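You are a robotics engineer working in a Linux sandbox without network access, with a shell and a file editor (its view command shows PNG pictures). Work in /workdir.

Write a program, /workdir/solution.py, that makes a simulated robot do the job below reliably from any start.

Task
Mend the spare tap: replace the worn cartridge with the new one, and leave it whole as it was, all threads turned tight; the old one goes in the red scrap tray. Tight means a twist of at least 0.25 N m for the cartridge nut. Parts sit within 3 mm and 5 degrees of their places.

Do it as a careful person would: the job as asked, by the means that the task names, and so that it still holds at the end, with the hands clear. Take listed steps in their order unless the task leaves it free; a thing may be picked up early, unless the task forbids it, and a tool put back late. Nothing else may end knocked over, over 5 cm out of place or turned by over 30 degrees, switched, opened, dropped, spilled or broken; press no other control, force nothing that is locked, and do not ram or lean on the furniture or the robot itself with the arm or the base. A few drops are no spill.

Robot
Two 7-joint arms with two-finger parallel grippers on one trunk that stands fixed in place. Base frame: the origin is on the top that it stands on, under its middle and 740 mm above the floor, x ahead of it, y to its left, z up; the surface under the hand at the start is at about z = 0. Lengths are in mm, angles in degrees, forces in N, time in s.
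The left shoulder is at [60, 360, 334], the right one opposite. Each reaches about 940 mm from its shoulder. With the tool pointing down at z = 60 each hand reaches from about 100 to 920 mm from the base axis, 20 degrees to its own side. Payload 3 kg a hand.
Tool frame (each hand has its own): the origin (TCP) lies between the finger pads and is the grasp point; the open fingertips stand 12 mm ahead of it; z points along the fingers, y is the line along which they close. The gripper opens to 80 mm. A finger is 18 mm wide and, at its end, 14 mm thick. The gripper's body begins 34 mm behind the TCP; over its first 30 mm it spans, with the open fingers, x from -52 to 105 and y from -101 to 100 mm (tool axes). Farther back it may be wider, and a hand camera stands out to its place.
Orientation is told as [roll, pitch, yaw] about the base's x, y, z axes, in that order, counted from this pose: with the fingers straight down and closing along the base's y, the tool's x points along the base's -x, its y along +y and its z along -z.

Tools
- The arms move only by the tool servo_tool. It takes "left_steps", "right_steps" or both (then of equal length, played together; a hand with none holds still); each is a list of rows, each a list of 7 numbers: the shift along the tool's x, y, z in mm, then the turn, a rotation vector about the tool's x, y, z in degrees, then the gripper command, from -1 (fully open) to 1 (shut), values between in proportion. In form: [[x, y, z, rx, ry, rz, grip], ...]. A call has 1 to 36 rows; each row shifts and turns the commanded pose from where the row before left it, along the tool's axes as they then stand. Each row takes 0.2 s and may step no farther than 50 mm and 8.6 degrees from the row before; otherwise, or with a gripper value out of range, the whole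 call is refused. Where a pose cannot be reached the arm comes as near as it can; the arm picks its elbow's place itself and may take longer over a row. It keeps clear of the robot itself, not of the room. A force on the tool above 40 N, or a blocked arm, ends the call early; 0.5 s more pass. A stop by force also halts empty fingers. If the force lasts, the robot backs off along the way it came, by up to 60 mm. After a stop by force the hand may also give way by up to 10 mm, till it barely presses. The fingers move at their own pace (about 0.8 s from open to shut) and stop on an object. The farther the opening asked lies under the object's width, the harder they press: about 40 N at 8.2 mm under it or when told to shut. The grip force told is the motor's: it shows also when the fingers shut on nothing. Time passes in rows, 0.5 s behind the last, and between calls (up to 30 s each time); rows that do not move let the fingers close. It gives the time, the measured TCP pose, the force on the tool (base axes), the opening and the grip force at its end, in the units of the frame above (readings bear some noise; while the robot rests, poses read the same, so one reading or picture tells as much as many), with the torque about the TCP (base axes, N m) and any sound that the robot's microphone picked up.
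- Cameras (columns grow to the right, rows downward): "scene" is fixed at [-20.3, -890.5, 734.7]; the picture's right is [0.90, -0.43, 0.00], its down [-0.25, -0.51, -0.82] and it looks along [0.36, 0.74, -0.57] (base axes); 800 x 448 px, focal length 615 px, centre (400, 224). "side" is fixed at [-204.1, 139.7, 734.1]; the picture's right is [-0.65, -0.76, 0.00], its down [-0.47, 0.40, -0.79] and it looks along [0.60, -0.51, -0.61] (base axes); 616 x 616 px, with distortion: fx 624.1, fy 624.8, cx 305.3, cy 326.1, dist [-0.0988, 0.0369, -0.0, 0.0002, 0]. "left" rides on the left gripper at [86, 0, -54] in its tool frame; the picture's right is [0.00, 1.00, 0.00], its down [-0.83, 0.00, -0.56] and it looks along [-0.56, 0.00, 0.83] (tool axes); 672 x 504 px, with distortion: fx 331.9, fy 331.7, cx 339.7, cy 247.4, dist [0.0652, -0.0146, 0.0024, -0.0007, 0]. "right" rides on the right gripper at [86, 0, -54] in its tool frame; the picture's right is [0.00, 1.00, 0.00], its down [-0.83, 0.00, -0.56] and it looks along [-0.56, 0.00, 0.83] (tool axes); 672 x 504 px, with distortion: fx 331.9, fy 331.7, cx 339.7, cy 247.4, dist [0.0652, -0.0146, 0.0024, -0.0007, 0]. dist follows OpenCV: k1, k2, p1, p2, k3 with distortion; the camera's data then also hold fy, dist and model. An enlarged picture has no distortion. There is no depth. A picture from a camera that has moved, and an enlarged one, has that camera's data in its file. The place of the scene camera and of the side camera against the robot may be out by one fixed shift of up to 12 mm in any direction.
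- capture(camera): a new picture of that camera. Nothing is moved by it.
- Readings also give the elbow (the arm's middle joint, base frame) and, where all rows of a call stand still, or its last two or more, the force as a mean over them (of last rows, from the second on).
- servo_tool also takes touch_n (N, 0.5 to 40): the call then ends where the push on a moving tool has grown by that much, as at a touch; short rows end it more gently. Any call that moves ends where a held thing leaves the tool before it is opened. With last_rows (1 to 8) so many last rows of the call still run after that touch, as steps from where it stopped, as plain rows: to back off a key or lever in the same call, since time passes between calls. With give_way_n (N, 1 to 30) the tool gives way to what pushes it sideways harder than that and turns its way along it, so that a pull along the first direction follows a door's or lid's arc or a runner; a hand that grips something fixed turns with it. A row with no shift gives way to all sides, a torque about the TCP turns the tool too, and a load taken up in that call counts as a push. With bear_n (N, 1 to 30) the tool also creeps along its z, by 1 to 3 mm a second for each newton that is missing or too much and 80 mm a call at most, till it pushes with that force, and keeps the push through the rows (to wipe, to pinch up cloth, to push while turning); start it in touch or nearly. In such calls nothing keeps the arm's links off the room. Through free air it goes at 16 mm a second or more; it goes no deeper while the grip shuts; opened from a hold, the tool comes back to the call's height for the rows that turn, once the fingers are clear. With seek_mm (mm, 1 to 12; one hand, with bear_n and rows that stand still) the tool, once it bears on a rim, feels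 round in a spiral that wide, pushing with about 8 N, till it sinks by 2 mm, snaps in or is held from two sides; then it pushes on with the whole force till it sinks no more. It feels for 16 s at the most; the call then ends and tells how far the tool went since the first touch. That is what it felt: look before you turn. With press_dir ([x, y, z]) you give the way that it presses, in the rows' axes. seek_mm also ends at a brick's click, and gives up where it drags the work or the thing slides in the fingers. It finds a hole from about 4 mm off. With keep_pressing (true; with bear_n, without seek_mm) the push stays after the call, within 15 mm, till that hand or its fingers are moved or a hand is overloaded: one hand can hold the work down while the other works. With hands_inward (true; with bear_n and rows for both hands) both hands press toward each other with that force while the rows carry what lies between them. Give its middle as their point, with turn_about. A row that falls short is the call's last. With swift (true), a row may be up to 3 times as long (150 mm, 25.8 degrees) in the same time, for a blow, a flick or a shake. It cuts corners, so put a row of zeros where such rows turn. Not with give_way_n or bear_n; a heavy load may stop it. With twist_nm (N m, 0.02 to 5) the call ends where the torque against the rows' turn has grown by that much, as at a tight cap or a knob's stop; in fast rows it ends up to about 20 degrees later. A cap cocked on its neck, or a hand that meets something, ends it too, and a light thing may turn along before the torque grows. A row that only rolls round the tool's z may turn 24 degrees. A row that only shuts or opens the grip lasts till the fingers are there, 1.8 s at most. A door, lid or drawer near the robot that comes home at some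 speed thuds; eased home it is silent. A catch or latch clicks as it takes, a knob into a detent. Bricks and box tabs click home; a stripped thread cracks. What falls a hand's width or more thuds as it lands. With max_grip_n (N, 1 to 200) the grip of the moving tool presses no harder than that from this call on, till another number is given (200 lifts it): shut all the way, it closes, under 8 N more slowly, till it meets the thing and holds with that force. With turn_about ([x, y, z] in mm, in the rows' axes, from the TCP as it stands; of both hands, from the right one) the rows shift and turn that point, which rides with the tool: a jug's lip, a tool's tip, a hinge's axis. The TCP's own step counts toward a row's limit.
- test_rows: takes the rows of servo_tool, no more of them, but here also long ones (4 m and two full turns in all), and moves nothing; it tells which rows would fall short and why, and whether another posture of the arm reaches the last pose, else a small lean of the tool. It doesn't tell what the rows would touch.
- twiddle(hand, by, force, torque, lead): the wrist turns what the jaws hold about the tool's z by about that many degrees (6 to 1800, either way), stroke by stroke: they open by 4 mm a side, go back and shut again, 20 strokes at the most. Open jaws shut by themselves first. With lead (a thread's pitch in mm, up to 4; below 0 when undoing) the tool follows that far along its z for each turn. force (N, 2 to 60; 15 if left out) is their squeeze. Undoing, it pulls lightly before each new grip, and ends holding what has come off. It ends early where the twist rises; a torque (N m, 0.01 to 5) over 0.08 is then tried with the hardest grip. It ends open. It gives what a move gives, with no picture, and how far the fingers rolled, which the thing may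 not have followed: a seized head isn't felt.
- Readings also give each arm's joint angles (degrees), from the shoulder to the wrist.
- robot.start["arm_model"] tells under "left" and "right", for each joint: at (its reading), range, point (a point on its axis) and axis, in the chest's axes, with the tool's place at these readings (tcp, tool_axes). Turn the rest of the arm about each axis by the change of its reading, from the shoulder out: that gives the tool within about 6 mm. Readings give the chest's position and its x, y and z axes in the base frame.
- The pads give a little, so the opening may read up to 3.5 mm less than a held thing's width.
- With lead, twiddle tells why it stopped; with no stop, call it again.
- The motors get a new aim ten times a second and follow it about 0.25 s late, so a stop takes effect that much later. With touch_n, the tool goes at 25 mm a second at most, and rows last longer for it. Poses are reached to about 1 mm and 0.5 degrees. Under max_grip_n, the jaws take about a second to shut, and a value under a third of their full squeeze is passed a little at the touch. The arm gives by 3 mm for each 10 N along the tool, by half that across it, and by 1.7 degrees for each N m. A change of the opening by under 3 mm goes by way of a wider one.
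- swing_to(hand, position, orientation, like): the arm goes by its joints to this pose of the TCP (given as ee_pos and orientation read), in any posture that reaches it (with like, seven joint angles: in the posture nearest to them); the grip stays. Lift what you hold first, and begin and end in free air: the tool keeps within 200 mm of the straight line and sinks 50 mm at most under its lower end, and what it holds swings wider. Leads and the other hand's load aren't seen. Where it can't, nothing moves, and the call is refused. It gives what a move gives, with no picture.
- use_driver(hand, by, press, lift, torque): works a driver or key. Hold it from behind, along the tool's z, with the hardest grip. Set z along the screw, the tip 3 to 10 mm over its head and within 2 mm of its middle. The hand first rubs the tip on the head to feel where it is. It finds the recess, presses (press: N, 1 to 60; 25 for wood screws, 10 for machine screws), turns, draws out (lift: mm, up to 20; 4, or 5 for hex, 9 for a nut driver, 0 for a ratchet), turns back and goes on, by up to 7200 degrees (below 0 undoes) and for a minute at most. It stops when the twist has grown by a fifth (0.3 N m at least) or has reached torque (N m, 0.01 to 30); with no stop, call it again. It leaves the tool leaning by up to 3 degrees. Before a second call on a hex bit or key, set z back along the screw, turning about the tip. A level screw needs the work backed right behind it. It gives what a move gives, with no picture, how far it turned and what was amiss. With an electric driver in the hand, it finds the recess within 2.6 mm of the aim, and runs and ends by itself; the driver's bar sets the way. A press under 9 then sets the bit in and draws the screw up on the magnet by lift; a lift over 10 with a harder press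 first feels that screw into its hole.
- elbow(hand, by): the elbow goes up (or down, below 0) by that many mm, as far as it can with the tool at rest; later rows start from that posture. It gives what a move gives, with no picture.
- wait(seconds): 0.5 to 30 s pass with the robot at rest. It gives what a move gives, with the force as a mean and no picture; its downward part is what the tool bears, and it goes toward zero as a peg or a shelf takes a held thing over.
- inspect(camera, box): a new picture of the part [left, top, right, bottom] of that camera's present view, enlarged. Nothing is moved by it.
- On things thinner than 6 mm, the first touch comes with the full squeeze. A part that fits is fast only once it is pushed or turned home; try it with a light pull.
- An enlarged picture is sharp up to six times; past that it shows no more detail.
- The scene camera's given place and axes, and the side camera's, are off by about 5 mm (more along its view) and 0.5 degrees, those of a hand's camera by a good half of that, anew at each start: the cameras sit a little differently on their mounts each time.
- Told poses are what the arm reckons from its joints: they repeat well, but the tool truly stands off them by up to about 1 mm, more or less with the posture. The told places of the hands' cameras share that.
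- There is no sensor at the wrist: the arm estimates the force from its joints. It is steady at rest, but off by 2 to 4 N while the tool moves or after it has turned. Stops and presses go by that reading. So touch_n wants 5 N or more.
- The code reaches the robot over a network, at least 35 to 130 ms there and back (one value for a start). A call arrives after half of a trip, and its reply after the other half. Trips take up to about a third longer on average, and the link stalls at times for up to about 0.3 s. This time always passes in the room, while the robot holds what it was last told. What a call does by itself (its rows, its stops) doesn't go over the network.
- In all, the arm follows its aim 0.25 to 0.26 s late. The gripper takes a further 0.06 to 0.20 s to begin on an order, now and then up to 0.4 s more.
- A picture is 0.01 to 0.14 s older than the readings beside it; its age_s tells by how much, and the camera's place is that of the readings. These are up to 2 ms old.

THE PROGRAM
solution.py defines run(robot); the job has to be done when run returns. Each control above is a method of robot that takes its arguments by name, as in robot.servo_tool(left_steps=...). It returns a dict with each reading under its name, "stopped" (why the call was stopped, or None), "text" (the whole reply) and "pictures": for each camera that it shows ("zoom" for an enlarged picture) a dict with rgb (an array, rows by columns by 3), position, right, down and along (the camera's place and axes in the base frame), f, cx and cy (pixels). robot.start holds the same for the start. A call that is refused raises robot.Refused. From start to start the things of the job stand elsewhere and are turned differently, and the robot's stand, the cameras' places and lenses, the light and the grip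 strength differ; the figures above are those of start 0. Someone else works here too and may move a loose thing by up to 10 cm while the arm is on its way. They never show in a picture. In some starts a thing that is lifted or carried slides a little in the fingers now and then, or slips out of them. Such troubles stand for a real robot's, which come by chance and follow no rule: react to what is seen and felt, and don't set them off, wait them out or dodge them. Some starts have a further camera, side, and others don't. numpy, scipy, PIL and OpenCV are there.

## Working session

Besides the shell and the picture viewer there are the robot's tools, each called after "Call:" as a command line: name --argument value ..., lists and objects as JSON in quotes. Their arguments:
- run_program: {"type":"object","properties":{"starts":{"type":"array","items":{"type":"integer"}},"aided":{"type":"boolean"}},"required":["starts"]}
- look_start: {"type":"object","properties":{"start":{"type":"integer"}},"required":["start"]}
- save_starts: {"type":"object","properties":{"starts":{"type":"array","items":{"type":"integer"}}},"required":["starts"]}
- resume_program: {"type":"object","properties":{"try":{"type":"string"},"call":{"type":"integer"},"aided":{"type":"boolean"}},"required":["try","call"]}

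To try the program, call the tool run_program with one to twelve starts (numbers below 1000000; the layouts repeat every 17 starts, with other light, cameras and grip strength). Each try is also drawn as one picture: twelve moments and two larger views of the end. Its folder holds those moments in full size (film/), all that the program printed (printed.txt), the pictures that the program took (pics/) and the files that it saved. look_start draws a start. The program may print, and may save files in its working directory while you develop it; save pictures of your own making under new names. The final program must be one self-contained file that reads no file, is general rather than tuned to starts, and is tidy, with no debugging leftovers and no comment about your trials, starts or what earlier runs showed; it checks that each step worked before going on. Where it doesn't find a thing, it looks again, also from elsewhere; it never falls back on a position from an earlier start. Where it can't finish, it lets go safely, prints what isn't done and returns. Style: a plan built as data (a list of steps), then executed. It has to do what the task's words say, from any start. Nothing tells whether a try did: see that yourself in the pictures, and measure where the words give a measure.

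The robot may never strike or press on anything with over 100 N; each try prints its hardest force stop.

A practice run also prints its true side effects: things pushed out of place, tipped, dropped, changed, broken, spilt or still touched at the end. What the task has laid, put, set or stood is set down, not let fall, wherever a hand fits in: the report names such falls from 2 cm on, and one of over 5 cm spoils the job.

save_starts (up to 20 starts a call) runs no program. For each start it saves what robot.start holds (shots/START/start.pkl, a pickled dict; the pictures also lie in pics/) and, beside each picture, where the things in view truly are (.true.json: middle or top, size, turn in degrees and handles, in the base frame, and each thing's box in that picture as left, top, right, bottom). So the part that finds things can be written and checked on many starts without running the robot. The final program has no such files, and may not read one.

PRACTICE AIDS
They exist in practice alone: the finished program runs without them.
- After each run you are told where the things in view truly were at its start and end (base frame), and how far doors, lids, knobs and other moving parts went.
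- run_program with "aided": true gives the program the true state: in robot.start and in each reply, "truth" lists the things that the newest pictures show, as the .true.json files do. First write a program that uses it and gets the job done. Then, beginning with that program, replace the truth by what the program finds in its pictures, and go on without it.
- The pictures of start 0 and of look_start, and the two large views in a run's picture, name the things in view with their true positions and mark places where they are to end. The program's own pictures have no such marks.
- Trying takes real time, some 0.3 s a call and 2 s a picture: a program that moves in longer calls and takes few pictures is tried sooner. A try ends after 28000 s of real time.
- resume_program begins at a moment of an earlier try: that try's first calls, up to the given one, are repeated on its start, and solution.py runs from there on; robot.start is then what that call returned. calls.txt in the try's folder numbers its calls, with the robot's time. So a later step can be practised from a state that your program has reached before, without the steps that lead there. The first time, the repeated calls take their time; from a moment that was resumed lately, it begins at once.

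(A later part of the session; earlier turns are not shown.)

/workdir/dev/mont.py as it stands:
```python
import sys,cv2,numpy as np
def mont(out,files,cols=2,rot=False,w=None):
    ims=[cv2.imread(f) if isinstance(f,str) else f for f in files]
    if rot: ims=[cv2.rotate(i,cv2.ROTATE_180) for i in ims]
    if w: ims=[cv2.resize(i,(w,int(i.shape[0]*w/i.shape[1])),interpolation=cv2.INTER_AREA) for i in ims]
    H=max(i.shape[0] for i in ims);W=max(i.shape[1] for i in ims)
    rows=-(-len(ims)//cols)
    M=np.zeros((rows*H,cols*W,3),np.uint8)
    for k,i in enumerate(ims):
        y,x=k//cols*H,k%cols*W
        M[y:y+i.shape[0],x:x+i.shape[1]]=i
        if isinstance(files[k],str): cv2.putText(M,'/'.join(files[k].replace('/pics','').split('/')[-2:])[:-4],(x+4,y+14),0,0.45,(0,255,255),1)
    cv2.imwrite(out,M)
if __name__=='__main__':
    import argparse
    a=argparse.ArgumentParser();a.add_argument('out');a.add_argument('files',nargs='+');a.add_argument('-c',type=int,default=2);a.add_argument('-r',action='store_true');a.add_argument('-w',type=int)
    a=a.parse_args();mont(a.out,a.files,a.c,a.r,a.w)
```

Call:
run_program --starts '[0,2,3,4,5,7,9,10,13,14,15,16]' --aided true

```text
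start 0: the program ran to its end; ended at 515 s after 367 calls; force stops 0; side effects: none; picture: runs/018_start0/film.png
truly, at the start (base frame, mm): new cartridge middle [341.0, -270.0, 33.0], turned -85.0 degrees; tap dome middle [235.0, -300.0, 84.0], turned -90.0 degrees; spare tap lever middle [263.0, -300.0, 121.0], turned -90.0 degrees; red scrap tray top [340.0, -156.0, 4.0], turned 88.0 degrees; pink baby bottle middle [390.0, -651.0, 53.0], turned -105.0 degrees; blue baby bottle middle [300.0, -651.0, 53.0], turned -80.0 degrees; leaflet middle [562.0, -322.0, 133.0], turned -91.0 degrees; teal baby t-shirt middle [439.0, 48.0, 25.0], its own corners (two of the hem, then the upper outer ends) [[490.0, 108.0, 6.0], [484.0, 83.0, 5.0], [523.0, 30.0, 9.0], [423.0, 86.0, 10.0]], the middle of its top edge [391.0, 42.0, 9.0], 29% lying open; scrap tray middle [340.0, -156.0, 13.0], turned -92.0 degrees; laundry tray middle [355.0, 45.0, 18.0], turned -90.0 degrees
truly, at the end (base frame, mm): new cartridge middle [233.0, -300.0, 91.0], turned -90.0 degrees; tap dome middle [235.0, -300.0, 84.0], turned -56.0 degrees; spare tap lever middle [263.0, -300.0, 121.0], turned -90.0 degrees; worn cartridge middle [339.0, -155.0, 37.0], turned -91.0 degrees; red scrap tray top [340.0, -156.0, 4.0], turned 88.0 degrees; scrap tray middle [340.0, -156.0, 13.0], turned -92.0 degrees; leaflet middle [562.0, -322.0, 133.0], turned -91.0 degrees; orange baby t-shirt middle [265.0, 59.0, 23.0], its own corners (two of the hem, then the upper outer ends) [[268.0, 44.0, 9.0], [275.0, 62.0, 5.0], [207.0, 119.0, 5.0], [345.0, 64.0, 5.0]], the middle of its top edge [253.0, -41.0, 6.0], 29% lying open; laundry tray middle [355.0, 45.0, 18.0], turned -90.0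 degrees; pink baby bottle middle [390.0, -651.0, 53.0], turned -105.0 degrees; teal baby t-shirt middle [439.0, 48.0, 25.0], its own corners (two of the hem, then the upper outer ends) [[490.0, 108.0, 6.0], [484.0, 83.0, 5.0], [523.0, 30.0, 9.0], [423.0, 86.0, 10.0]], the middle of its top edge [391.0, 42.0, 9.0], 29% lying open
turn the right arm out of the way
find the tap, the tray and the new cartridge
calib view -115 the arm finds no way to a viewpoint
find room to turn the nut
pull the lever off
   grip force ['left_grasp_force: 39.8']
pull the dome off
   hold dome slid [-5.3  0.   2.3] tilt 16
unscrew the cartridge nut
put the worn cartridge in the scrap tray
put the new cartridge in
  new cartridge: the arm fell short of its aim
  new cartridge: the arm fell short of its aim
  new cartridge: the arm fell short of its aim
  new cartridge: the arm fell short of its aim
  new cartridge: the arm fell short of its aim
  new cartridge: the arm fell short of its aim
  new cartridge: the arm fell short of its aim
screw the cartridge nut tight
twiddle ['clock: 452.6', 'fingers rolled: 8.0', 'strokes: 2', 'stopped: the twist at the wrist rose to the torque asked for']
press the dome on
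press the lever on
   grip force ['left_grasp_force: 39.7']
The tap is mended.

start 2: the program ran to its end; ended at 422 s after 262 calls; force stops 0; side effects: none; picture: runs/018_start2/film.png
truly, at the start (base frame, mm): new cartridge middle [390.0, -227.0, 33.0], turned 108.0 degrees; tap dome middle [285.0, -200.0, 84.0], turned -90.0 degrees; spare tap lever middle [313.0, -200.0, 121.0], turned -90.0 degrees; red scrap tray top [418.0, -59.0, 4.0], turned 108.0 degrees; leaflet middle [611.0, -219.0, 133.0], turned -93.0 degrees; pink baby bottle middle [440.0, -551.0, 53.0], turned -105.0 degrees; blue baby bottle middle [350.0, -551.0, 53.0], turned -80.0 degrees; scrap tray middle [418.0, -59.0, 13.0], turned -72.0 degrees; yellow baby bottle middle [260.0, -551.0, 53.0], turned -70.0 degrees; teal baby t-shirt middle [489.0, 148.0, 25.0], its own corners (two of the hem, then the upper outer ends) [[540.0, 208.0, 6.0], [534.0, 183.0, 5.0], [573.0, 130.0, 9.0], [473.0, 186.0, 10.0]], the middle of its top edge [441.0, 142.0, 9.0], 29% lying open; laundry tray middle [405.0, 145.0, 18.0], turned -90.0 degrees
truly, at the end (base frame, mm): new cartridge middle [283.0, -201.0, 91.0], turned -90.0 degrees; tap dome middle [285.0, -200.0, 84.0], turned -55.0 degrees; spare tap lever middle [313.0, -199.0, 121.0], turned -88.0 degrees; worn cartridge middle [416.0, -60.0, 37.0], turned -90.0 degrees; red scrap tray top [418.0, -59.0, 4.0], turned 108.0 degrees; scrap tray middle [418.0, -59.0, 13.0], turned -72.0 degrees; leaflet middle [611.0, -219.0, 133.0], turned -93.0 degrees; yellow baby bottle middle [260.0, -551.0, 53.0], turned -70.0 degrees; blue baby bottle middle [350.0, -551.0, 53.0], turned -80.0 degrees; orange baby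 t-shirt middle [315.0, 159.0, 23.0], its own corners (two of the hem, then the upper outer ends) [[318.0, 144.0, 9.0], [325.0, 162.0, 5.0], [257.0, 219.0, 5.0], [395.0, 164.0, 5.0]], the middle of its top edge [303.0, 59.0, 6.0], 29% lying open; pink baby bottle middle [440.0, -551.0, 53.0], turned -105.0 degrees; laundry tray middle [405.0, 145.0, 18.0], turned -90.0 degrees; teal baby t-shirt middle [489.0, 148.0, 25.0], its own corners (two of the hem, then the upper outer ends) [[540.0, 208.0, 6.0], [534.0, 183.0, 5.0], [573.0, 130.0, 9.0], [473.0, 186.0, 10.0]], the middle of its top edge [441.0, 142.0, 9.0], 29% lying open
turn the right arm out of the way
find the tap, the tray and the new cartridge
find room to turn the nut
pull the lever off
   grip force ['left_grasp_force: 41.7']
pull the dome off
unscrew the cartridge nut
put the worn cartridge in the scrap tray
put the new cartridge in
screw the cartridge nut tight
twiddle ['clock: 339.2', 'fingers rolled: 8.0', 'strokes: 2', 'stopped: the twist at the wrist rose to the torque asked for']
press the dome on
  dome: MOVED by [  8. -65.   0.]
   found dome [460.0, -251.0, 22.0] 98.0 tilt 0 tap 285.0 -200.0
press the lever on
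   grip force ['left_grasp_force: 41.6']
The tap is mended.

start 3: the program ran to its end; ended at 30 s after 49 calls; force stops 0; side effects: none; picture: runs/018_start3/film.png
truly, at the start (base frame, mm): new cartridge middle [305.0, -112.0, 33.0], turned -67.0 degrees; tap dome middle [285.0, -250.0, 84.0], turned -90.0 degrees; spare tap lever middle [313.0, -250.0, 121.0], turned -90.0 degrees; red scrap tray top [403.0, -178.0, 4.0], turned 95.0 degrees; pink baby bottle middle [440.0, -601.0, 53.0], turned -105.0 degrees; blue baby bottle middle [350.0, -601.0, 53.0], turned -80.0 degrees; leaflet middle [592.0, -256.0, 133.0], turned -88.0 degrees; yellow baby bottle middle [260.0, -601.0, 53.0], turned -70.0 degrees; teal baby t-shirt middle [489.0, 98.0, 25.0], its own corners (two of the hem, then the upper outer ends) [[540.0, 158.0, 6.0], [534.0, 133.0, 5.0], [573.0, 80.0, 9.0], [473.0, 136.0, 10.0]], the middle of its top edge [441.0, 92.0, 9.0], 29% lying open; scrap tray middle [403.0, -178.0, 13.0], turned -85.0 degrees; laundry tray middle [405.0, 95.0, 18.0], turned -90.0 degrees; orange baby t-shirt middle [315.0, 109.0, 23.0], its own corners (two of the hem, then the upper outer ends) [[318.0, 94.0, 9.0], [325.0, 112.0, 5.0], [257.0, 169.0, 5.0], [395.0, 114.0, 5.0]], the middle of its top edge [303.0, 9.0, 6.0], 29% lying open
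truly, at the end (base frame, mm): new cartridge middle [305.0, -112.0, 33.0], turned -67.0 degrees; tap dome middle [285.0, -250.0, 84.0], turned -90.0 degrees; spare tap lever middle [313.0, -250.0, 121.0], turned -90.0 degrees; red scrap tray top [403.0, -178.0, 4.0], turned 95.0 degrees; scrap tray middle [403.0, -178.0, 13.0], turned -85.0 degrees; leaflet middle [592.0, -256.0, 133.0], turned -88.0 degrees; yellow baby bottle middle [260.0, -601.0, 53.0], turned -70.0 degrees; blue baby bottle middle [350.0, -601.0, 53.0], turned -80.0 degrees; orange baby t-shirt middle [315.0, 109.0, 23.0], its own corners (two of the hem, then the upper outer ends) [[318.0, 94.0, 9.0], [325.0, 112.0, 5.0], [257.0, 169.0, 5.0], [395.0, 114.0, 5.0]], the middle of its top edge [303.0, 9.0, 6.0], 29% lying open; laundry tray middle [405.0, 95.0, 18.0], turned -90.0 degrees; pink baby bottle middle [440.0, -601.0, 53.0], turned -105.0 degrees; teal baby t-shirt middle [489.0, 98.0, 25.0], its own corners (two of the hem, then the upper outer ends) [[540.0, 158.0, 6.0], [534.0, 133.0, 5.0], [573.0, 80.0, 9.0], [473.0, 136.0, 10.0]], the middle of its top edge [441.0, 92.0, 9.0], 29% lying open
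turn the right arm out of the way
find the tap, the tray and the new cartridge
calib view -60 the arm finds no way to a viewpoint
calib view -115 the arm finds no way to a viewpoint
find room to turn the nut
Stopped: the hand has no room to turn the nut. Not done: find room to turn the nut; pull the lever off; pull the dome off; unscrew the cartridge nut; put the worn cartridge in the scrap tray; put the new cartridge in; screw the cartridge nut tight; press the dome on; press the lever on.

start 4: the program ran to its end; ended at 32 s after 55 calls; force stops 0; side effects: none; picture: runs/018_start4/film.png
truly, at the start (base frame, mm): new cartridge middle [308.0, -289.0, 33.0], turned -57.0 degrees; tap dome middle [235.0, -200.0, 84.0], turned -90.0 degrees; spare tap lever middle [263.0, -200.0, 121.0], turned -90.0 degrees; red scrap tray top [294.0, -78.0, 4.0], turned -171.0 degrees; pink baby bottle middle [390.0, -551.0, 53.0], turned -105.0 degrees; blue baby bottle middle [300.0, -551.0, 53.0], turned -80.0 degrees; leaflet middle [487.0, -217.0, 133.0], turned -93.0 degrees; bottle nipple middle [235.0, -726.0, 19.0], turned -90.0 degrees; leaflet middle [574.0, -786.0, 133.0], turned -90.0 degrees; bottle holder middle [350.0, -786.0, 18.0], turned -90.0 degrees; teal baby t-shirt middle [439.0, 148.0, 25.0], its own corners (two of the hem, then the upper outer ends) [[490.0, 208.0, 6.0], [484.0, 183.0, 5.0], [523.0, 130.0, 9.0], [423.0, 186.0, 10.0]], the middle of its top edge [391.0, 142.0, 9.0], 29% lying open
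truly, at the end (base frame, mm): new cartridge middle [308.0, -289.0, 33.0], turned -57.0 degrees; tap dome middle [235.0, -200.0, 84.0], turned -90.0 degrees; spare tap lever middle [263.0, -200.0, 121.0], turned -90.0 degrees; red scrap tray top [294.0, -78.0, 4.0], turned -171.0 degrees; scrap tray middle [294.0, -78.0, 13.0], turned 9.0 degrees; leaflet middle [487.0, -217.0, 133.0], turned -93.0 degrees; orange baby t-shirt middle [265.0, 159.0, 23.0], its own corners (two of the hem, then the upper outer ends) [[268.0, 144.0, 9.0], [275.0, 162.0, 5.0], [207.0, 219.0, 5.0], [345.0, 164.0, 5.0]], the middle of its top edge [253.0, 59.0, 6.0], 29% lying open; yellow baby bottle middle [210.0, -551.0, 53.0], turned -70.0 degrees; blue baby bottle middle [300.0, -551.0, 53.0], turned -80.0 degrees; laundry tray middle [355.0, 145.0, 18.0], turned -90.0 degrees; pink baby bottle middle [390.0, -551.0, 53.0], turned -105.0 degrees; teal baby t-shirt middle [439.0, 148.0, 25.0], its own corners (two of the hem, then the upper outer ends) [[490.0, 208.0, 6.0], [484.0, 183.0, 5.0], [523.0, 130.0, 9.0], [423.0, 186.0, 10.0]], the middle of its top edge [391.0, 142.0, 9.0], 29% lying open
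turn the right arm out of the way
find the tap, the tray and the new cartridge
calib view -60 the arm finds no way to a viewpoint
calib view -115 the arm finds no way to a viewpoint
find room to turn the nut
Stopped: the hand has no room to turn the nut. Not done: find room to turn the nut; pull the lever off; pull the dome off; unscrew the cartridge nut; put the worn cartridge in the scrap tray; put the new cartridge in; screw the cartridge nut tight; press the dome on; press the lever on.

start 5: the program ran to its end; ended at 393 s after 250 calls; force stops 0; side effects: none; picture: runs/018_start5/film.png
truly, at the start (base frame, mm): new cartridge middle [161.0, -209.0, 33.0], turned 78.0 degrees; tap dome middle [285.0, -200.0, 84.0], turned -90.0 degrees; spare tap lever middle [313.0, -200.0, 121.0], turned -90.0 degrees; red scrap tray top [277.0, -62.0, 4.0], turned 52.0 degrees; blue baby bottle middle [350.0, -551.0, 53.0], turned -80.0 degrees; yellow baby bottle middle [260.0, -551.0, 53.0], turned -70.0 degrees; pink baby bottle middle [440.0, -551.0, 53.0], turned -105.0 degrees; leaflet middle [609.0, -220.0, 133.0], turned -91.0 degrees; bottle nipple middle [285.0, -651.0, 19.0], turned -90.0 degrees; teal baby t-shirt middle [489.0, 148.0, 25.0], its own corners (two of the hem, then the upper outer ends) [[540.0, 208.0, 6.0], [534.0, 183.0, 5.0], [573.0, 130.0, 9.0], [473.0, 186.0, 10.0]], the middle of its top edge [441.0, 142.0, 9.0], 29% lying open; bottle nipple middle [285.0, -726.0, 19.0], turned -90.0 degrees; scrap tray middle [277.0, -62.0, 13.0], turned -128.0 degrees; laundry tray middle [405.0, 145.0, 18.0], turned -90.0 degrees
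truly, at the end (base frame, mm): new cartridge middle [284.0, -199.0, 91.0], turned -90.0 degrees; tap dome middle [285.0, -200.0, 84.0], turned 5.0 degrees; spare tap lever middle [313.0, -200.0, 121.0], turned -90.0 degrees; worn cartridge middle [275.0, -62.0, 37.0], turned -90.0 degrees; red scrap tray top [277.0, -62.0, 4.0], turned 52.0 degrees; scrap tray middle [277.0, -62.0, 13.0], turned -128.0 degrees; leaflet middle [609.0, -220.0, 133.0], turned -91.0 degrees; yellow baby bottle middle [260.0, -551.0, 53.0], turned -70.0 degrees; blue baby bottle middle [350.0, -551.0, 53.0], turned -80.0 degrees; orange baby t-shirt middle [315.0, 159.0, 23.0], its own corners (two of the hem, then the upper outer ends) [[318.0, 144.0, 9.0], [325.0, 162.0, 5.0], [257.0, 219.0, 5.0], [395.0, 164.0, 5.0]], the middle of its top edge [303.0, 59.0, 6.0], 29% lying open; laundry tray middle [405.0, 145.0, 18.0], turned -90.0 degrees; pink baby bottle middle [440.0, -551.0, 53.0], turned -105.0 degrees; teal baby t-shirt middle [489.0, 148.0, 25.0], its own corners (two of the hem, then the upper outer ends) [[540.0, 208.0, 6.0], [534.0, 183.0, 5.0], [573.0, 130.0, 9.0], [473.0, 186.0, 10.0]], the middle of its top edge [441.0, 142.0, 9.0], 29% lying open
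turn the right arm out of the way
find the tap, the tray and the new cartridge
find room to turn the nut
pull the lever off
   grip force ['left_grasp_force: 36.1']
pull the dome off
unscrew the cartridge nut
put the worn cartridge in the scrap tray
put the new cartridge in
  new cartridge: the fingers did not shut on the new cartridge
   found new cartridge [195.0, -153.0, 33.0] 76.0 tilt 0 tap 285.0 -200.0
screw the cartridge nut tight
twiddle ['clock: 333.4', 'fingers rolled: 60.0', 'strokes: 2']
press the dome on
press the lever on
   grip force ['left_grasp_force: 36.0']
The tap is mended.

start 7: the program ran to its end; ended at 354 s after 240 calls; force stops 0; side effects: none; picture: runs/018_start7/film.png
truly, at the start (base frame, mm): new cartridge middle [123.0, -158.0, 33.0], turned -46.0 degrees; tap dome middle [285.0, -300.0, 84.0], turned -90.0 degrees; spare tap lever middle [313.0, -300.0, 121.0], turned -90.0 degrees; red scrap tray top [368.0, -181.0, 4.0], turned 35.0 degrees; leaflet middle [609.0, -333.0, 133.0], turned -88.0 degrees; teal baby t-shirt middle [489.0, 48.0, 25.0], its own corners (two of the hem, then the upper outer ends) [[540.0, 108.0, 6.0], [534.0, 83.0, 5.0], [573.0, 30.0, 9.0], [473.0, 86.0, 10.0]], the middle of its top edge [441.0, 42.0, 9.0], 29% lying open; blue baby bottle middle [350.0, -651.0, 53.0], turned -80.0 degrees; yellow baby bottle middle [260.0, -651.0, 53.0], turned -70.0 degrees; pink baby bottle middle [440.0, -651.0, 53.0], turned -105.0 degrees; laundry tray middle [405.0, 45.0, 18.0], turned -90.0 degrees; scrap tray middle [368.0, -181.0, 13.0], turned -145.0 degrees
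truly, at the end (base frame, mm): new cartridge middle [283.0, -300.0, 91.0], turned -91.0 degrees; tap dome middle [285.0, -300.0, 84.0], turned 180.0 degrees; spare tap lever middle [313.0, -301.0, 121.0], turned -93.0 degrees; worn cartridge middle [366.0, -180.0, 37.0], turned -130.0 degrees; red scrap tray top [368.0, -181.0, 4.0], turned 35.0 degrees; scrap tray middle [368.0, -181.0, 13.0], turned -145.0 degrees; leaflet middle [609.0, -333.0, 133.0], turned -88.0 degrees; yellow baby bottle middle [260.0, -651.0, 53.0], turned -70.0 degrees; blue baby bottle middle [350.0, -651.0, 53.0], turned -80.0 degrees; orange baby t-shirt middle [315.0, 59.0, 23.0], its own corners (two of the hem, then the upper outer ends) [[318.0, 44.0, 9.0], [325.0, 62.0, 5.0], [257.0, 119.0, 5.0], [395.0, 64.0, 5.0]], the middle of its top edge [303.0, -41.0, 6.0], 29% lying open; pink baby bottle middle [440.0, -651.0, 53.0], turned -105.0 degrees; laundry tray middle [405.0, 45.0, 18.0], turned -90.0 degrees; teal baby t-shirt middle [489.0, 48.0, 25.0], its own corners (two of the hem, then the upper outer ends) [[540.0, 108.0, 6.0], [534.0, 83.0, 5.0], [573.0, 30.0, 9.0], [473.0, 86.0, 10.0]], the middle of its top edge [441.0, 42.0, 9.0], 29% lying open
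turn the right arm out of the way
find the tap, the tray and the new cartridge
calib view 120 the arm finds no way to a viewpoint
calib view -115 the arm finds no way to a viewpoint
find room to turn the nut
pull the lever off
   grip force ['left_grasp_force: 29.0']
pull the dome off
unscrew the cartridge nut
put the worn cartridge in the scrap tray
put the new cartridge in
screw the cartridge nut tight
twiddle ['clock: 286.3', 'fingers rolled: 11.0', 'strokes: 2', 'stopped: the twist at the wrist rose to the torque asked for']
press the dome on
press the lever on
   grip force ['left_grasp_force: 28.3']
The tap is mended.

start 9: the program ran to its end; ended at 78 s after 59 calls; force stops 0; side effects: tp dome is still touched; picture: runs/018_start9/film.png
truly, at the start (base frame, mm): new cartridge middle [221.0, -102.0, 33.0], turned -133.0 degrees; tap dome middle [285.0, -200.0, 84.0], turned -90.0 degrees; spare tap lever middle [313.0, -200.0, 121.0], turned -90.0 degrees; red scrap tray top [373.0, -60.0, 4.0], turned 59.0 degrees; pink baby bottle middle [440.0, -551.0, 53.0], turned -105.0 degrees; blue baby bottle middle [350.0, -551.0, 53.0], turned -80.0 degrees; leaflet middle [594.0, -219.0, 133.0], turned -91.0 degrees; yellow baby bottle middle [260.0, -551.0, 53.0], turned -70.0 degrees; scrap tray middle [373.0, -60.0, 13.0], turned -121.0 degrees; bottle nipple middle [285.0, -651.0, 19.0], turned -90.0 degrees; teal baby t-shirt middle [489.0, 148.0, 25.0], its own corners (two of the hem, then the upper outer ends) [[540.0, 208.0, 6.0], [534.0, 183.0, 5.0], [573.0, 130.0, 9.0], [473.0, 186.0, 10.0]], the middle of its top edge [441.0, 142.0, 9.0], 29% lying open; laundry tray middle [405.0, 145.0, 18.0], turned -90.0 degrees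; bottle nipple middle [285.0, -726.0, 19.0], turned -90.0 degrees; leaflet middle [624.0, -786.0, 133.0], turned -90.0 degrees; orange baby t-shirt middle [315.0, 159.0, 23.0], its own corners (two of the hem, then the upper outer ends) [[318.0, 144.0, 9.0], [325.0, 162.0, 5.0], [257.0, 219.0, 5.0], [395.0, 164.0, 5.0]], the middle of its top edge [303.0, 59.0, 6.0], 29% lying open; bottle holder middle [400.0, -786.0, 18.0], turned -90.0 degrees
truly, at the end (base frame, mm): new cartridge middle [221.0, -102.0, 33.0], turned -133.0 degrees; cartridge nut middle [285.0, -200.0, 85.0], turned -90.0 degrees; tap dome middle [156.0, -162.0, 170.0], turned 99.0 degrees; spare tap lever middle [401.0, -315.0, 13.0], turned -110.0 degrees; worn cartridge middle [283.0, -200.0, 91.0], turned -90.0 degrees; red scrap tray top [373.0, -60.0, 4.0], turned 59.0 degrees; scrap tray middle [373.0, -60.0, 13.0], turned -121.0 degrees; orange baby t-shirt middle [315.0, 159.0, 23.0], its own corners (two of the hem, then the upper outer ends) [[318.0, 144.0, 9.0], [325.0, 162.0, 5.0], [257.0, 219.0, 5.0], [395.0, 164.0, 5.0]], the middle of its top edge [303.0, 59.0, 6.0], 29% lying open; yellow baby bottle middle [260.0, -551.0, 53.0], turned -70.0 degrees; laundry tray middle [405.0, 145.0, 18.0], turned -90.0 degrees; leaflet middle [594.0, -219.0, 133.0], turned -91.0 degrees
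turn the right arm out of the way
find the tap, the tray and the new cartridge
find room to turn the nut
pull the lever off
   grip force ['left_grasp_force: 32.3']
pull the dome off
  dome: the arm fell short of its aim
Stopped: the arm fell short of its aim. Not done: pull the dome off; unscrew the cartridge nut; put the worn cartridge in the scrap tray; put the new cartridge in; screw the cartridge nut tight; press the dome on; press the lever on.

start 10: the program ran to its end; ended at 375 s after 239 calls; force stops 0; side effects: none; picture: runs/018_start10/film.png
truly, at the start (base frame, mm): new cartridge middle [186.0, -153.0, 33.0], turned -166.0 degrees; tap dome middle [285.0, -300.0, 84.0], turned -90.0 degrees; spare tap lever middle [313.0, -300.0, 121.0], turned -90.0 degrees; red scrap tray top [350.0, -161.0, 4.0], turned 117.0 degrees; leaflet middle [599.0, -323.0, 133.0], turned -96.0 degrees; pink baby bottle middle [440.0, -651.0, 53.0], turned -105.0 degrees; blue baby bottle middle [350.0, -651.0, 53.0], turned -80.0 degrees; teal baby t-shirt middle [489.0, 48.0, 25.0], its own corners (two of the hem, then the upper outer ends) [[540.0, 108.0, 6.0], [534.0, 83.0, 5.0], [573.0, 30.0, 9.0], [473.0, 86.0, 10.0]], the middle of its top edge [441.0, 42.0, 9.0], 29% lying open; yellow baby bottle middle [260.0, -651.0, 53.0], turned -70.0 degrees; laundry tray middle [405.0, 45.0, 18.0], turned -90.0 degrees
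truly, at the end (base frame, mm): new cartridge middle [284.0, -300.0, 91.0], turned -90.0 degrees; tap dome middle [285.0, -300.0, 84.0], turned 60.0 degrees; spare tap lever middle [313.0, -300.0, 121.0], turned -91.0 degrees; scrap tray middle [350.0, -161.0, 13.0], turned -63.0 degrees; leaflet middle [599.0, -323.0, 133.0], turned -96.0 degrees; yellow baby bottle middle [260.0, -651.0, 53.0], turned -70.0 degrees; blue baby bottle middle [350.0, -651.0, 53.0], turned -80.0 degrees; orange baby t-shirt middle [315.0, 59.0, 23.0], its own corners (two of the hem, then the upper outer ends) [[318.0, 44.0, 9.0], [325.0, 62.0, 5.0], [257.0, 119.0, 5.0], [395.0, 64.0, 5.0]], the middle of its top edge [303.0, -41.0, 6.0], 29% lying open; laundry tray middle [405.0, 45.0, 18.0], turned -90.0 degrees; pink baby bottle middle [440.0, -651.0, 53.0], turned -105.0 degrees; teal baby t-shirt middle [489.0, 48.0, 25.0], its own corners (two of the hem, then the upper outer ends) [[540.0, 108.0, 6.0], [534.0, 83.0, 5.0], [573.0, 30.0, 9.0], [473.0, 86.0, 10.0]], the middle of its top edge [441.0, 42.0, 9.0], 29% lying open
turn the right arm out of the way
find the tap, the tray and the new cartridge
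calib view 120 the arm finds no way to a viewpoint
calib view -115 the arm finds no way to a viewpoint
find room to turn the nut
pull the lever off
   grip force ['left_grasp_force: 34.8']
pull the dome off
unscrew the cartridge nut
put the worn cartridge in the scrap tray
put the new cartridge in
screw the cartridge nut tight
twiddle ['clock: 307.9', 'fingers rolled: 11.0', 'strokes: 2', 'stopped: the twist at the wrist rose to the torque asked for']
press the dome on
press the lever on
   grip force ['left_grasp_force: 34.8']
The tap is mended.

start 13: the program ran to its end; ended at 27 s after 51 calls; force stops 0; side effects: none; picture: runs/018_start13/film.png
truly, at the start (base frame, mm): new cartridge middle [131.0, -156.0, 33.0], turned -28.0 degrees; tap dome middle [185.0, -250.0, 84.0], turned -90.0 degrees; spare tap lever middle [213.0, -250.0, 121.0], turned -90.0 degrees; red scrap tray top [244.0, -107.0, 4.0], turned 75.0 degrees; pink baby bottle middle [340.0, -601.0, 53.0], turned -105.0 degrees; blue baby bottle middle [250.0, -601.0, 53.0], turned -80.0 degrees; leaflet middle [454.0, -254.0, 133.0], turned -88.0 degrees; teal baby t-shirt middle [389.0, 98.0, 25.0], its own corners (two of the hem, then the upper outer ends) [[440.0, 158.0, 6.0], [434.0, 133.0, 5.0], [473.0, 80.0, 9.0], [373.0, 136.0, 10.0]], the middle of its top edge [341.0, 92.0, 9.0], 29% lying open; leaflet middle [524.0, -836.0, 133.0], turned -90.0 degrees; laundry tray middle [305.0, 95.0, 18.0], turned -90.0 degrees
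truly, at the end (base frame, mm): new cartridge middle [131.0, -156.0, 33.0], turned -28.0 degrees; tap dome middle [185.0, -250.0, 84.0], turned -90.0 degrees; spare tap lever middle [213.0, -250.0, 121.0], turned -90.0 degrees; red scrap tray top [244.0, -107.0, 4.0], turned 75.0 degrees; scrap tray middle [244.0, -107.0, 13.0], turned -105.0 degrees; leaflet middle [454.0, -254.0, 133.0], turned -88.0 degrees; laundry tray middle [305.0, 95.0, 18.0], turned -90.0 degrees; orange baby t-shirt middle [215.0, 108.0, 23.0], its own corners (two of the hem, then the upper outer ends) [[218.0, 94.0, 9.0], [225.0, 112.0, 5.0], [157.0, 169.0, 5.0], [295.0, 114.0, 5.0]], the middle of its top edge [203.0, 9.0, 6.0], 29% lying open; teal baby t-shirt middle [389.0, 98.0, 25.0], its own corners (two of the hem, then the upper outer ends) [[440.0, 158.0, 6.0], [434.0, 133.0, 5.0], [473.0, 80.0, 9.0], [373.0, 136.0, 10.0]], the middle of its top edge [341.0, 92.0, 9.0], 29% lying open; pink baby bottle middle [340.0, -601.0, 53.0], turned -105.0 degrees
turn the right arm out of the way
find the tap, the tray and the new cartridge
calib view -60 the arm finds no way to a viewpoint
calib view -115 the arm finds no way to a viewpoint
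find room to turn the nut
Stopped: the hand has no room to turn the nut. Not done: find room to turn the nut; pull the lever off; pull the dome off; unscrew the cartridge nut; put the worn cartridge in the scrap tray; put the new cartridge in; screw the cartridge nut tight; press the dome on; press the lever on.

start 14: the program ran to its end; ended at 80 s after 67 calls; force stops 0; side effects: none; picture: runs/018_start14/film.png
truly, at the start (base frame, mm): new cartridge middle [228.0, -294.0, 33.0], turned -90.0 degrees; tap dome middle [285.0, -200.0, 84.0], turned -90.0 degrees; spare tap lever middle [313.0, -200.0, 121.0], turned -90.0 degrees; red scrap tray top [389.0, -123.0, 4.0], turned 98.0 degrees; pink baby bottle middle [440.0, -551.0, 53.0], turned -105.0 degrees; blue baby bottle middle [350.0, -551.0, 53.0], turned -80.0 degrees; leaflet middle [615.0, -230.0, 133.0], turned -88.0 degrees; scrap tray middle [389.0, -123.0, 13.0], turned -82.0 degrees; teal baby t-shirt middle [489.0, 148.0, 25.0], its own corners (two of the hem, then the upper outer ends) [[540.0, 208.0, 6.0], [534.0, 183.0, 5.0], [573.0, 130.0, 9.0], [473.0, 186.0, 10.0]], the middle of its top edge [441.0, 142.0, 9.0], 29% lying open; yellow baby bottle middle [260.0, -551.0, 53.0], turned -70.0 degrees; laundry tray middle [405.0, 145.0, 18.0], turned -90.0 degrees; orange baby t-shirt middle [315.0, 159.0, 23.0], its own corners (two of the hem, then the upper outer ends) [[318.0, 144.0, 9.0], [325.0, 162.0, 5.0], [257.0, 219.0, 5.0], [395.0, 164.0, 5.0]], the middle of its top edge [303.0, 59.0, 6.0], 29% lying open; leaflet middle [624.0, -786.0, 133.0], turned -90.0 degrees; bottle nipple middle [285.0, -651.0, 19.0], turned -90.0 degrees
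truly, at the end (base frame, mm): new cartridge middle [228.0, -294.0, 33.0], turned -90.0 degrees; cartridge nut middle [285.0, -200.0, 85.0], turned -90.0 degrees; tap dome middle [375.0, -306.0, 22.0], turned -50.0 degrees; spare tap lever middle [201.0, -94.0, 13.0], turned -51.0 degrees; worn cartridge middle [283.0, -200.0, 91.0], turned -90.0 degrees; red scrap tray top [389.0, -123.0, 4.0], turned 98.0 degrees; blue baby bottle middle [350.0, -551.0, 53.0], turned -80.0 degrees; scrap tray middle [389.0, -123.0, 13.0], turned -82.0 degrees; yellow baby bottle middle [260.0, -551.0, 53.0], turned -70.0 degrees; pink baby bottle middle [440.0, -551.0, 53.0], turned -105.0 degrees; leaflet middle [615.0, -230.0, 133.0], turned -88.0 degrees; bottle nipple middle [285.0, -651.0, 19.0], turned -90.0 degrees; pink bottle collar middle [190.0, -636.0, 10.0], turned -90.0 degrees; bottle nipple middle [285.0, -726.0, 19.0], turned -90.0 degrees; yellow bottle collar middle [190.0, -721.0, 10.0], turned -90.0 degrees
turn the right arm out of the way
find the tap, the tray and the new cartridge
find room to turn the nut
pull the lever off
   grip force ['left_grasp_force: 30.4']
pull the dome off
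unscrew the cartridge nut
  cartridge nut: the arm finds no way to the nut
Stopped: the arm fell short of its aim. Not done: unscrew the cartridge nut; put the worn cartridge in the scrap tray; put the new cartridge in; screw the cartridge nut tight; press the dome on; press the lever on.

start 15: the program ran to its end; ended at 198 s after 148 calls; force stops 0; side effects: none; picture: runs/018_start15/film.png
truly, at the start (base frame, mm): new cartridge middle [87.0, -161.0, 33.0], turned -161.0 degrees; tap dome middle [235.0, -250.0, 84.0], turned -90.0 degrees; spare tap lever middle [263.0, -250.0, 121.0], turned -90.0 degrees; red scrap tray top [298.0, -115.0, 4.0], turned -108.0 degrees; pink baby bottle middle [390.0, -601.0, 53.0], turned -105.0 degrees; blue baby bottle middle [300.0, -601.0, 53.0], turned -80.0 degrees; leaflet middle [549.0, -270.0, 133.0], turned -89.0 degrees; teal baby t-shirt middle [439.0, 98.0, 25.0], its own corners (two of the hem, then the upper outer ends) [[490.0, 158.0, 6.0], [484.0, 133.0, 5.0], [523.0, 80.0, 9.0], [423.0, 136.0, 10.0]], the middle of its top edge [391.0, 92.0, 9.0], 29% lying open; scrap tray middle [298.0, -115.0, 13.0], turned 72.0 degrees; laundry tray middle [355.0, 95.0, 18.0], turned -90.0 degrees; leaflet middle [574.0, -836.0, 133.0], turned -90.0 degrees
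truly, at the end (base frame, mm): new cartridge middle [87.0, -161.0, 33.0], turned -161.0 degrees; cartridge nut middle [235.0, -250.0, 92.0], turned 91.0 degrees; tap dome middle [384.0, -190.0, 22.0], turned 50.0 degrees; spare tap lever middle [149.0, -136.0, 13.0], turned 70.0 degrees; worn cartridge middle [233.0, -250.0, 91.0], turned -90.0 degrees; red scrap tray top [298.0, -115.0, 4.0], turned -108.0 degrees; scrap tray middle [298.0, -115.0, 13.0], turned 72.0 degrees; leaflet middle [549.0, -270.0, 133.0], turned -89.0 degrees; blue baby bottle middle [300.0, -601.0, 53.0], turned -80.0 degrees; orange baby t-shirt middle [265.0, 109.0, 23.0], its own corners (two of the hem, then the upper outer ends) [[268.0, 94.0, 9.0], [275.0, 112.0, 5.0], [207.0, 169.0, 5.0], [345.0, 114.0, 5.0]], the middle of its top edge [253.0, 9.0, 6.0], 29% lying open
turn the right arm out of the way
find the tap, the tray and the new cartridge
calib view -115 the arm finds no way to a viewpoint
find room to turn the nut
pull the lever off
   grip force ['left_grasp_force: 42.4']
pull the dome off
unscrew the cartridge nut
  cartridge nut: it does not come loose
  cartridge nut: the arm finds no way to a viewpoint
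  cartridge nut: the arm finds no way to a viewpoint
  cartridge nut: the arm finds no way to a viewpoint
  cartridge nut: the arm finds no way to a viewpoint
  cartridge nut: the arm finds no way to a viewpoint
  cartridge nut: the arm finds no way to a viewpoint
  cartridge nut: the arm finds no way to a viewpoint
  cartridge nut: the arm finds no way to a viewpoint
  cartridge nut: the arm finds no way to a viewpoint
Stopped: the cartridge nut could not be put in its place. Not done: unscrew the cartridge nut; put the worn cartridge in the scrap tray; put the new cartridge in; screw the cartridge nut tight; press the dome on; press the lever on.

start 16: the program ran to its end; ended at 31 s after 51 calls; force stops 0; side effects: none; picture: runs/018_start16/film.png
truly, at the start (base frame, mm): new cartridge middle [86.0, -229.0, 33.0], turned 58.0 degrees; tap dome middle [185.0, -250.0, 84.0], turned -90.0 degrees; spare tap lever middle [213.0, -250.0, 121.0], turned -90.0 degrees; red scrap tray top [284.0, -107.0, 4.0], turned 99.0 degrees; pink baby bottle middle [340.0, -601.0, 53.0], turned -105.0 degrees; leaflet middle [504.0, -265.0, 133.0], turned -90.0 degrees; blue baby bottle middle [250.0, -601.0, 53.0], turned -80.0 degrees; teal baby t-shirt middle [389.0, 98.0, 25.0], its own corners (two of the hem, then the upper outer ends) [[440.0, 158.0, 6.0], [434.0, 133.0, 5.0], [473.0, 80.0, 9.0], [373.0, 136.0, 10.0]], the middle of its top edge [341.0, 92.0, 9.0], 29% lying open
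truly, at the end (base frame, mm): new cartridge middle [86.0, -229.0, 33.0], turned 58.0 degrees; tap dome middle [185.0, -250.0, 84.0], turned -90.0 degrees; spare tap lever middle [213.0, -250.0, 121.0], turned -90.0 degrees; red scrap tray top [284.0, -107.0, 4.0], turned 99.0 degrees; scrap tray middle [284.0, -107.0, 13.0], turned -81.0 degrees; leaflet middle [504.0, -265.0, 133.0], turned -90.0 degrees; laundry tray middle [305.0, 95.0, 18.0], turned -90.0 degrees; orange baby t-shirt middle [215.0, 108.0, 23.0], its own corners (two of the hem, then the upper outer ends) [[218.0, 94.0, 9.0], [225.0, 112.0, 5.0], [157.0, 169.0, 5.0], [295.0, 114.0, 5.0]], the middle of its top edge [203.0, 9.0, 6.0], 29% lying open; teal baby t-shirt middle [389.0, 98.0, 25.0], its own corners (two of the hem, then the upper outer ends) [[440.0, 158.0, 6.0], [434.0, 133.0, 5.0], [473.0, 80.0, 9.0], [373.0, 136.0, 10.0]], the middle of its top edge [341.0, 92.0, 9.0], 29% lying open; blue baby bottle middle [250.0, -601.0, 53.0], turned -80.0 degrees; yellow baby bottle middle [160.0, -601.0, 53.0], turned -70.0 degrees
turn the right arm out of the way
find the tap, the tray and the new cartridge
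calib view -60 the arm finds no way to a viewpoint
calib view -115 the arm finds no way to a viewpoint
find room to turn the nut
Stopped: the hand has no room to turn the nut. Not done: find room to turn the nut; pull the lever off; pull the dome off; unscrew the cartridge nut; put the worn cartridge in the scrap tray; put the new cartridge in; screw the cartridge nut tight; press the dome on; press the lever on.
```

```bash
cd /workdir; echo 3; tail -7 runs/018_start3/log.txt | cut -c1-170 | head -6; echo 9; tail -6 runs/018_start9/log.txt | cut -c1-230 | head -5; echo 14; tail -6 runs/018_start14/log.txt | cut -c1-230 | head -5;  echo 0; grep -A7 'put the new' runs/018_start0/log.txt | cut -c1-230; for s in 15 5 7; do echo $s; grep -h '^pull [-0-9]\|^screw [0-9]' runs/018_start$s/log.txt | cut -c1-48 | tr '\n' '|'; echo; done
```

```text
3
      . 14  [285.0, -249.9, 242.9, -0.1, 25.1, -33.9] lag [0.0, 0.1, -0.1] F [-0.0, 1.0, 0.0] w 80.1 ['clock: 17.3']
      . 17  [284.8, -250.0, 193.3, 0.0, -0.0, -94.0] lag [-0.2, 0.0, 0.3] F [0.0, 3.0, -0.0] w 80.1 ['clock: 21.6']
      . 16  [290.9, -247.9, 192.8, -0.1, 24.3, -152.7] lag [0.2, -0.7, -0.2] F [-0.0, 5.0, -1.0] w 80.1 ['clock: 26.8']
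calib view -60 the arm finds no way to a viewpoint
calib view -115 the arm finds no way to a viewpoint
find room to turn the nut
9
      . 1  [285.2, -200.5, 90.1, 0.0, -29.8, -254.9] lag [0.2, -0.5, -0.9] F [-2.0, 0.0, 0.0] w 55.1 ['clock: 65.3']
      . 9  [285.1, -200.0, 167.9, 0.0, -29.8, -254.9] lag [0.1, 0.0, -1.1] F [-2.0, -2.0, -0.0] w 55.1 ['clock: 67.6', 'heard: pop']
      . 52  [156.5, -161.6, 167.9, 0.2, -29.9, -66.3] lag [0.0, 0.0, 0.0] F [0.0, -1.0, -2.0] w 55.1 ['clock: 77.5', 'left hand out of reach, approached as far as the arm can: row 2 (row 2']
  dome: the arm fell short of its aim
      . 3  [156.3, -161.7, 175.8, 0.2, -29.9, -65.9] lag [0.0, 0.0, 0.0] F [0.0, -1.0, -3.0] w 55.1 ['clock: 78.4', 'left hand out of reach, approached as far as the arm can: row 2 (row 2']
14
      . 1  [347.2, -328.2, 87.4, 0.1, 30.0, -139.9] lag [-0.7, -0.7, -1.1] F [-1.0, 0.0, 1.0] w 80.0 ['clock: 77.0']
   confirm dome [375.0, -306.0, 22.0] -50.0 0 diff [0.6 0.1 0.2]
unscrew the cartridge nut
  cartridge nut: the arm finds no way to the nut
      . 9  [348.1, -328.1, 125.3, 0.1, 29.9, -139.9] lag [0.0, 0.0, 0.0] F [-0.0, 0.0, 0.0] w 80.0 ['clock: 79.7', 'left hand out of reach, approached as far as the arm can: row 4 (row 4']
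0
put the new cartridge in
      . 23  [342.4, -269.7, 132.5, 0.0, -0.0, -85.2] lag [-0.1, 0.2, 0.5] F [-0.0, -0.0, 0.0] w 79.7 ['clock: 236.1']
   confirm new cartridge [341.0, -270.0, 33.0] -85.0 0 diff [0. 0. 0.]
      . 1  [342.4, -269.6, 132.3, 0.0, -0.0, -85.2] lag [-0.1, 0.3, 0.3] F [-1.0, -0.0, 1.0] w 29.4 ['clock: 237.7']
      . 1  [342.3, -269.6, 107.2, 0.0, -0.0, -85.2] lag [-0.2, 0.3, 0.2] F [1.0, 0.0, -0.0] w 29.4 ['clock: 238.6']
      . 12 {'touch_n': 9} [343.2, -269.4, 61.5, 0.0, -0.0, -85.2] lag [0.7, 0.5, -0.5] F [-1.0, -1.0, 2.0] w 29.4 ['clock: 241.6']
      . 1  [343.1, -269.5, 61.7, 0.0, -0.0, -85.2] lag [0.6, 0.4, -0.3] F [-1.0, -1.0, 2.0] w 8.4 ['clock: 242.7']
      . 4  [342.9, -269.4, 91.9, 0.0, -0.0, -85.2] lag [0.4, 0.5, -0.1] F [-1.0, -2.0, -1.0] w 8.4 ['clock: 244.1']
15
pull 0.0 6.2 [ 0.7 -1.  -6.9] 75.2|pull 0.0 6.5 [ -1.    1.1 -11.1] 76.4|pull 0.0 6.3 [ 0.   1.9 -9.9] 77.7|pull 0.0 6.6 [ 0.3 -0.3 -7.6] 78.9|pull 2.5 2.7 [-2.9  2.7 -3.3] 80.0|pull 2.9 2.6 [-3.5  2.9 -3.6] 80.0|pull 3.1 2.2 [-2.1  2.  -3.3] 80.0|pull 2.5 2.5 [-0.6  1.2 -4.2] 80.0|pull 2.9 2.6 [-2.2  2.9 -1.9] 80.0|
5
pull 0.0 5.3 [  2.1  -6.6 -10.4] 75.2|pull 0.0 5.0 [  1.6  -5.  -11.4] 76.4|pull 0.0 4.8 [-0.5 -1.5 -6.9] 77.7|pull 0.0 5.1 [  2.9  -6.2 -11. ] 78.9|pull 2.6 1.2 [-1.4 -1.5 -0.2] 80.0|screw 220 None|screw 441 None|screw 662 None|screw 882 None|screw 1101 stopped in row 11 (left hand): the to|screw 1121 stopped in row 3 (left hand): the tor|
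7
pull 0.0 5.8 [ 0.4  1.5 -9.9] 75.2|pull 0.0 6.0 [  5.2  -2.5 -10.6] 76.4|pull 0.0 5.7 [  1.1   3.8 -13.1] 77.7|pull 0.0 6.0 [  2.6  -2.7 -10.6] 78.9|pull 2.5 1.8 [ 1.5 -0.5 -3.1] 80.0|screw 220 None|screw 440 None|screw 660 None|screw 880 None|screw 1099 stopped in row 11 (left hand): the to|screw 1114 stopped in row 4 (left hand): the tor|
```

```bash
cd /workdir; python3 dev/mont.py my/m1.png runs/018_start3/film/11*.png runs/018_start9/film/11*.png runs/018_start14/film/11*.png runs/018_start15/film/11*.png -c 2 -w 560
```

```text
(no output)
```

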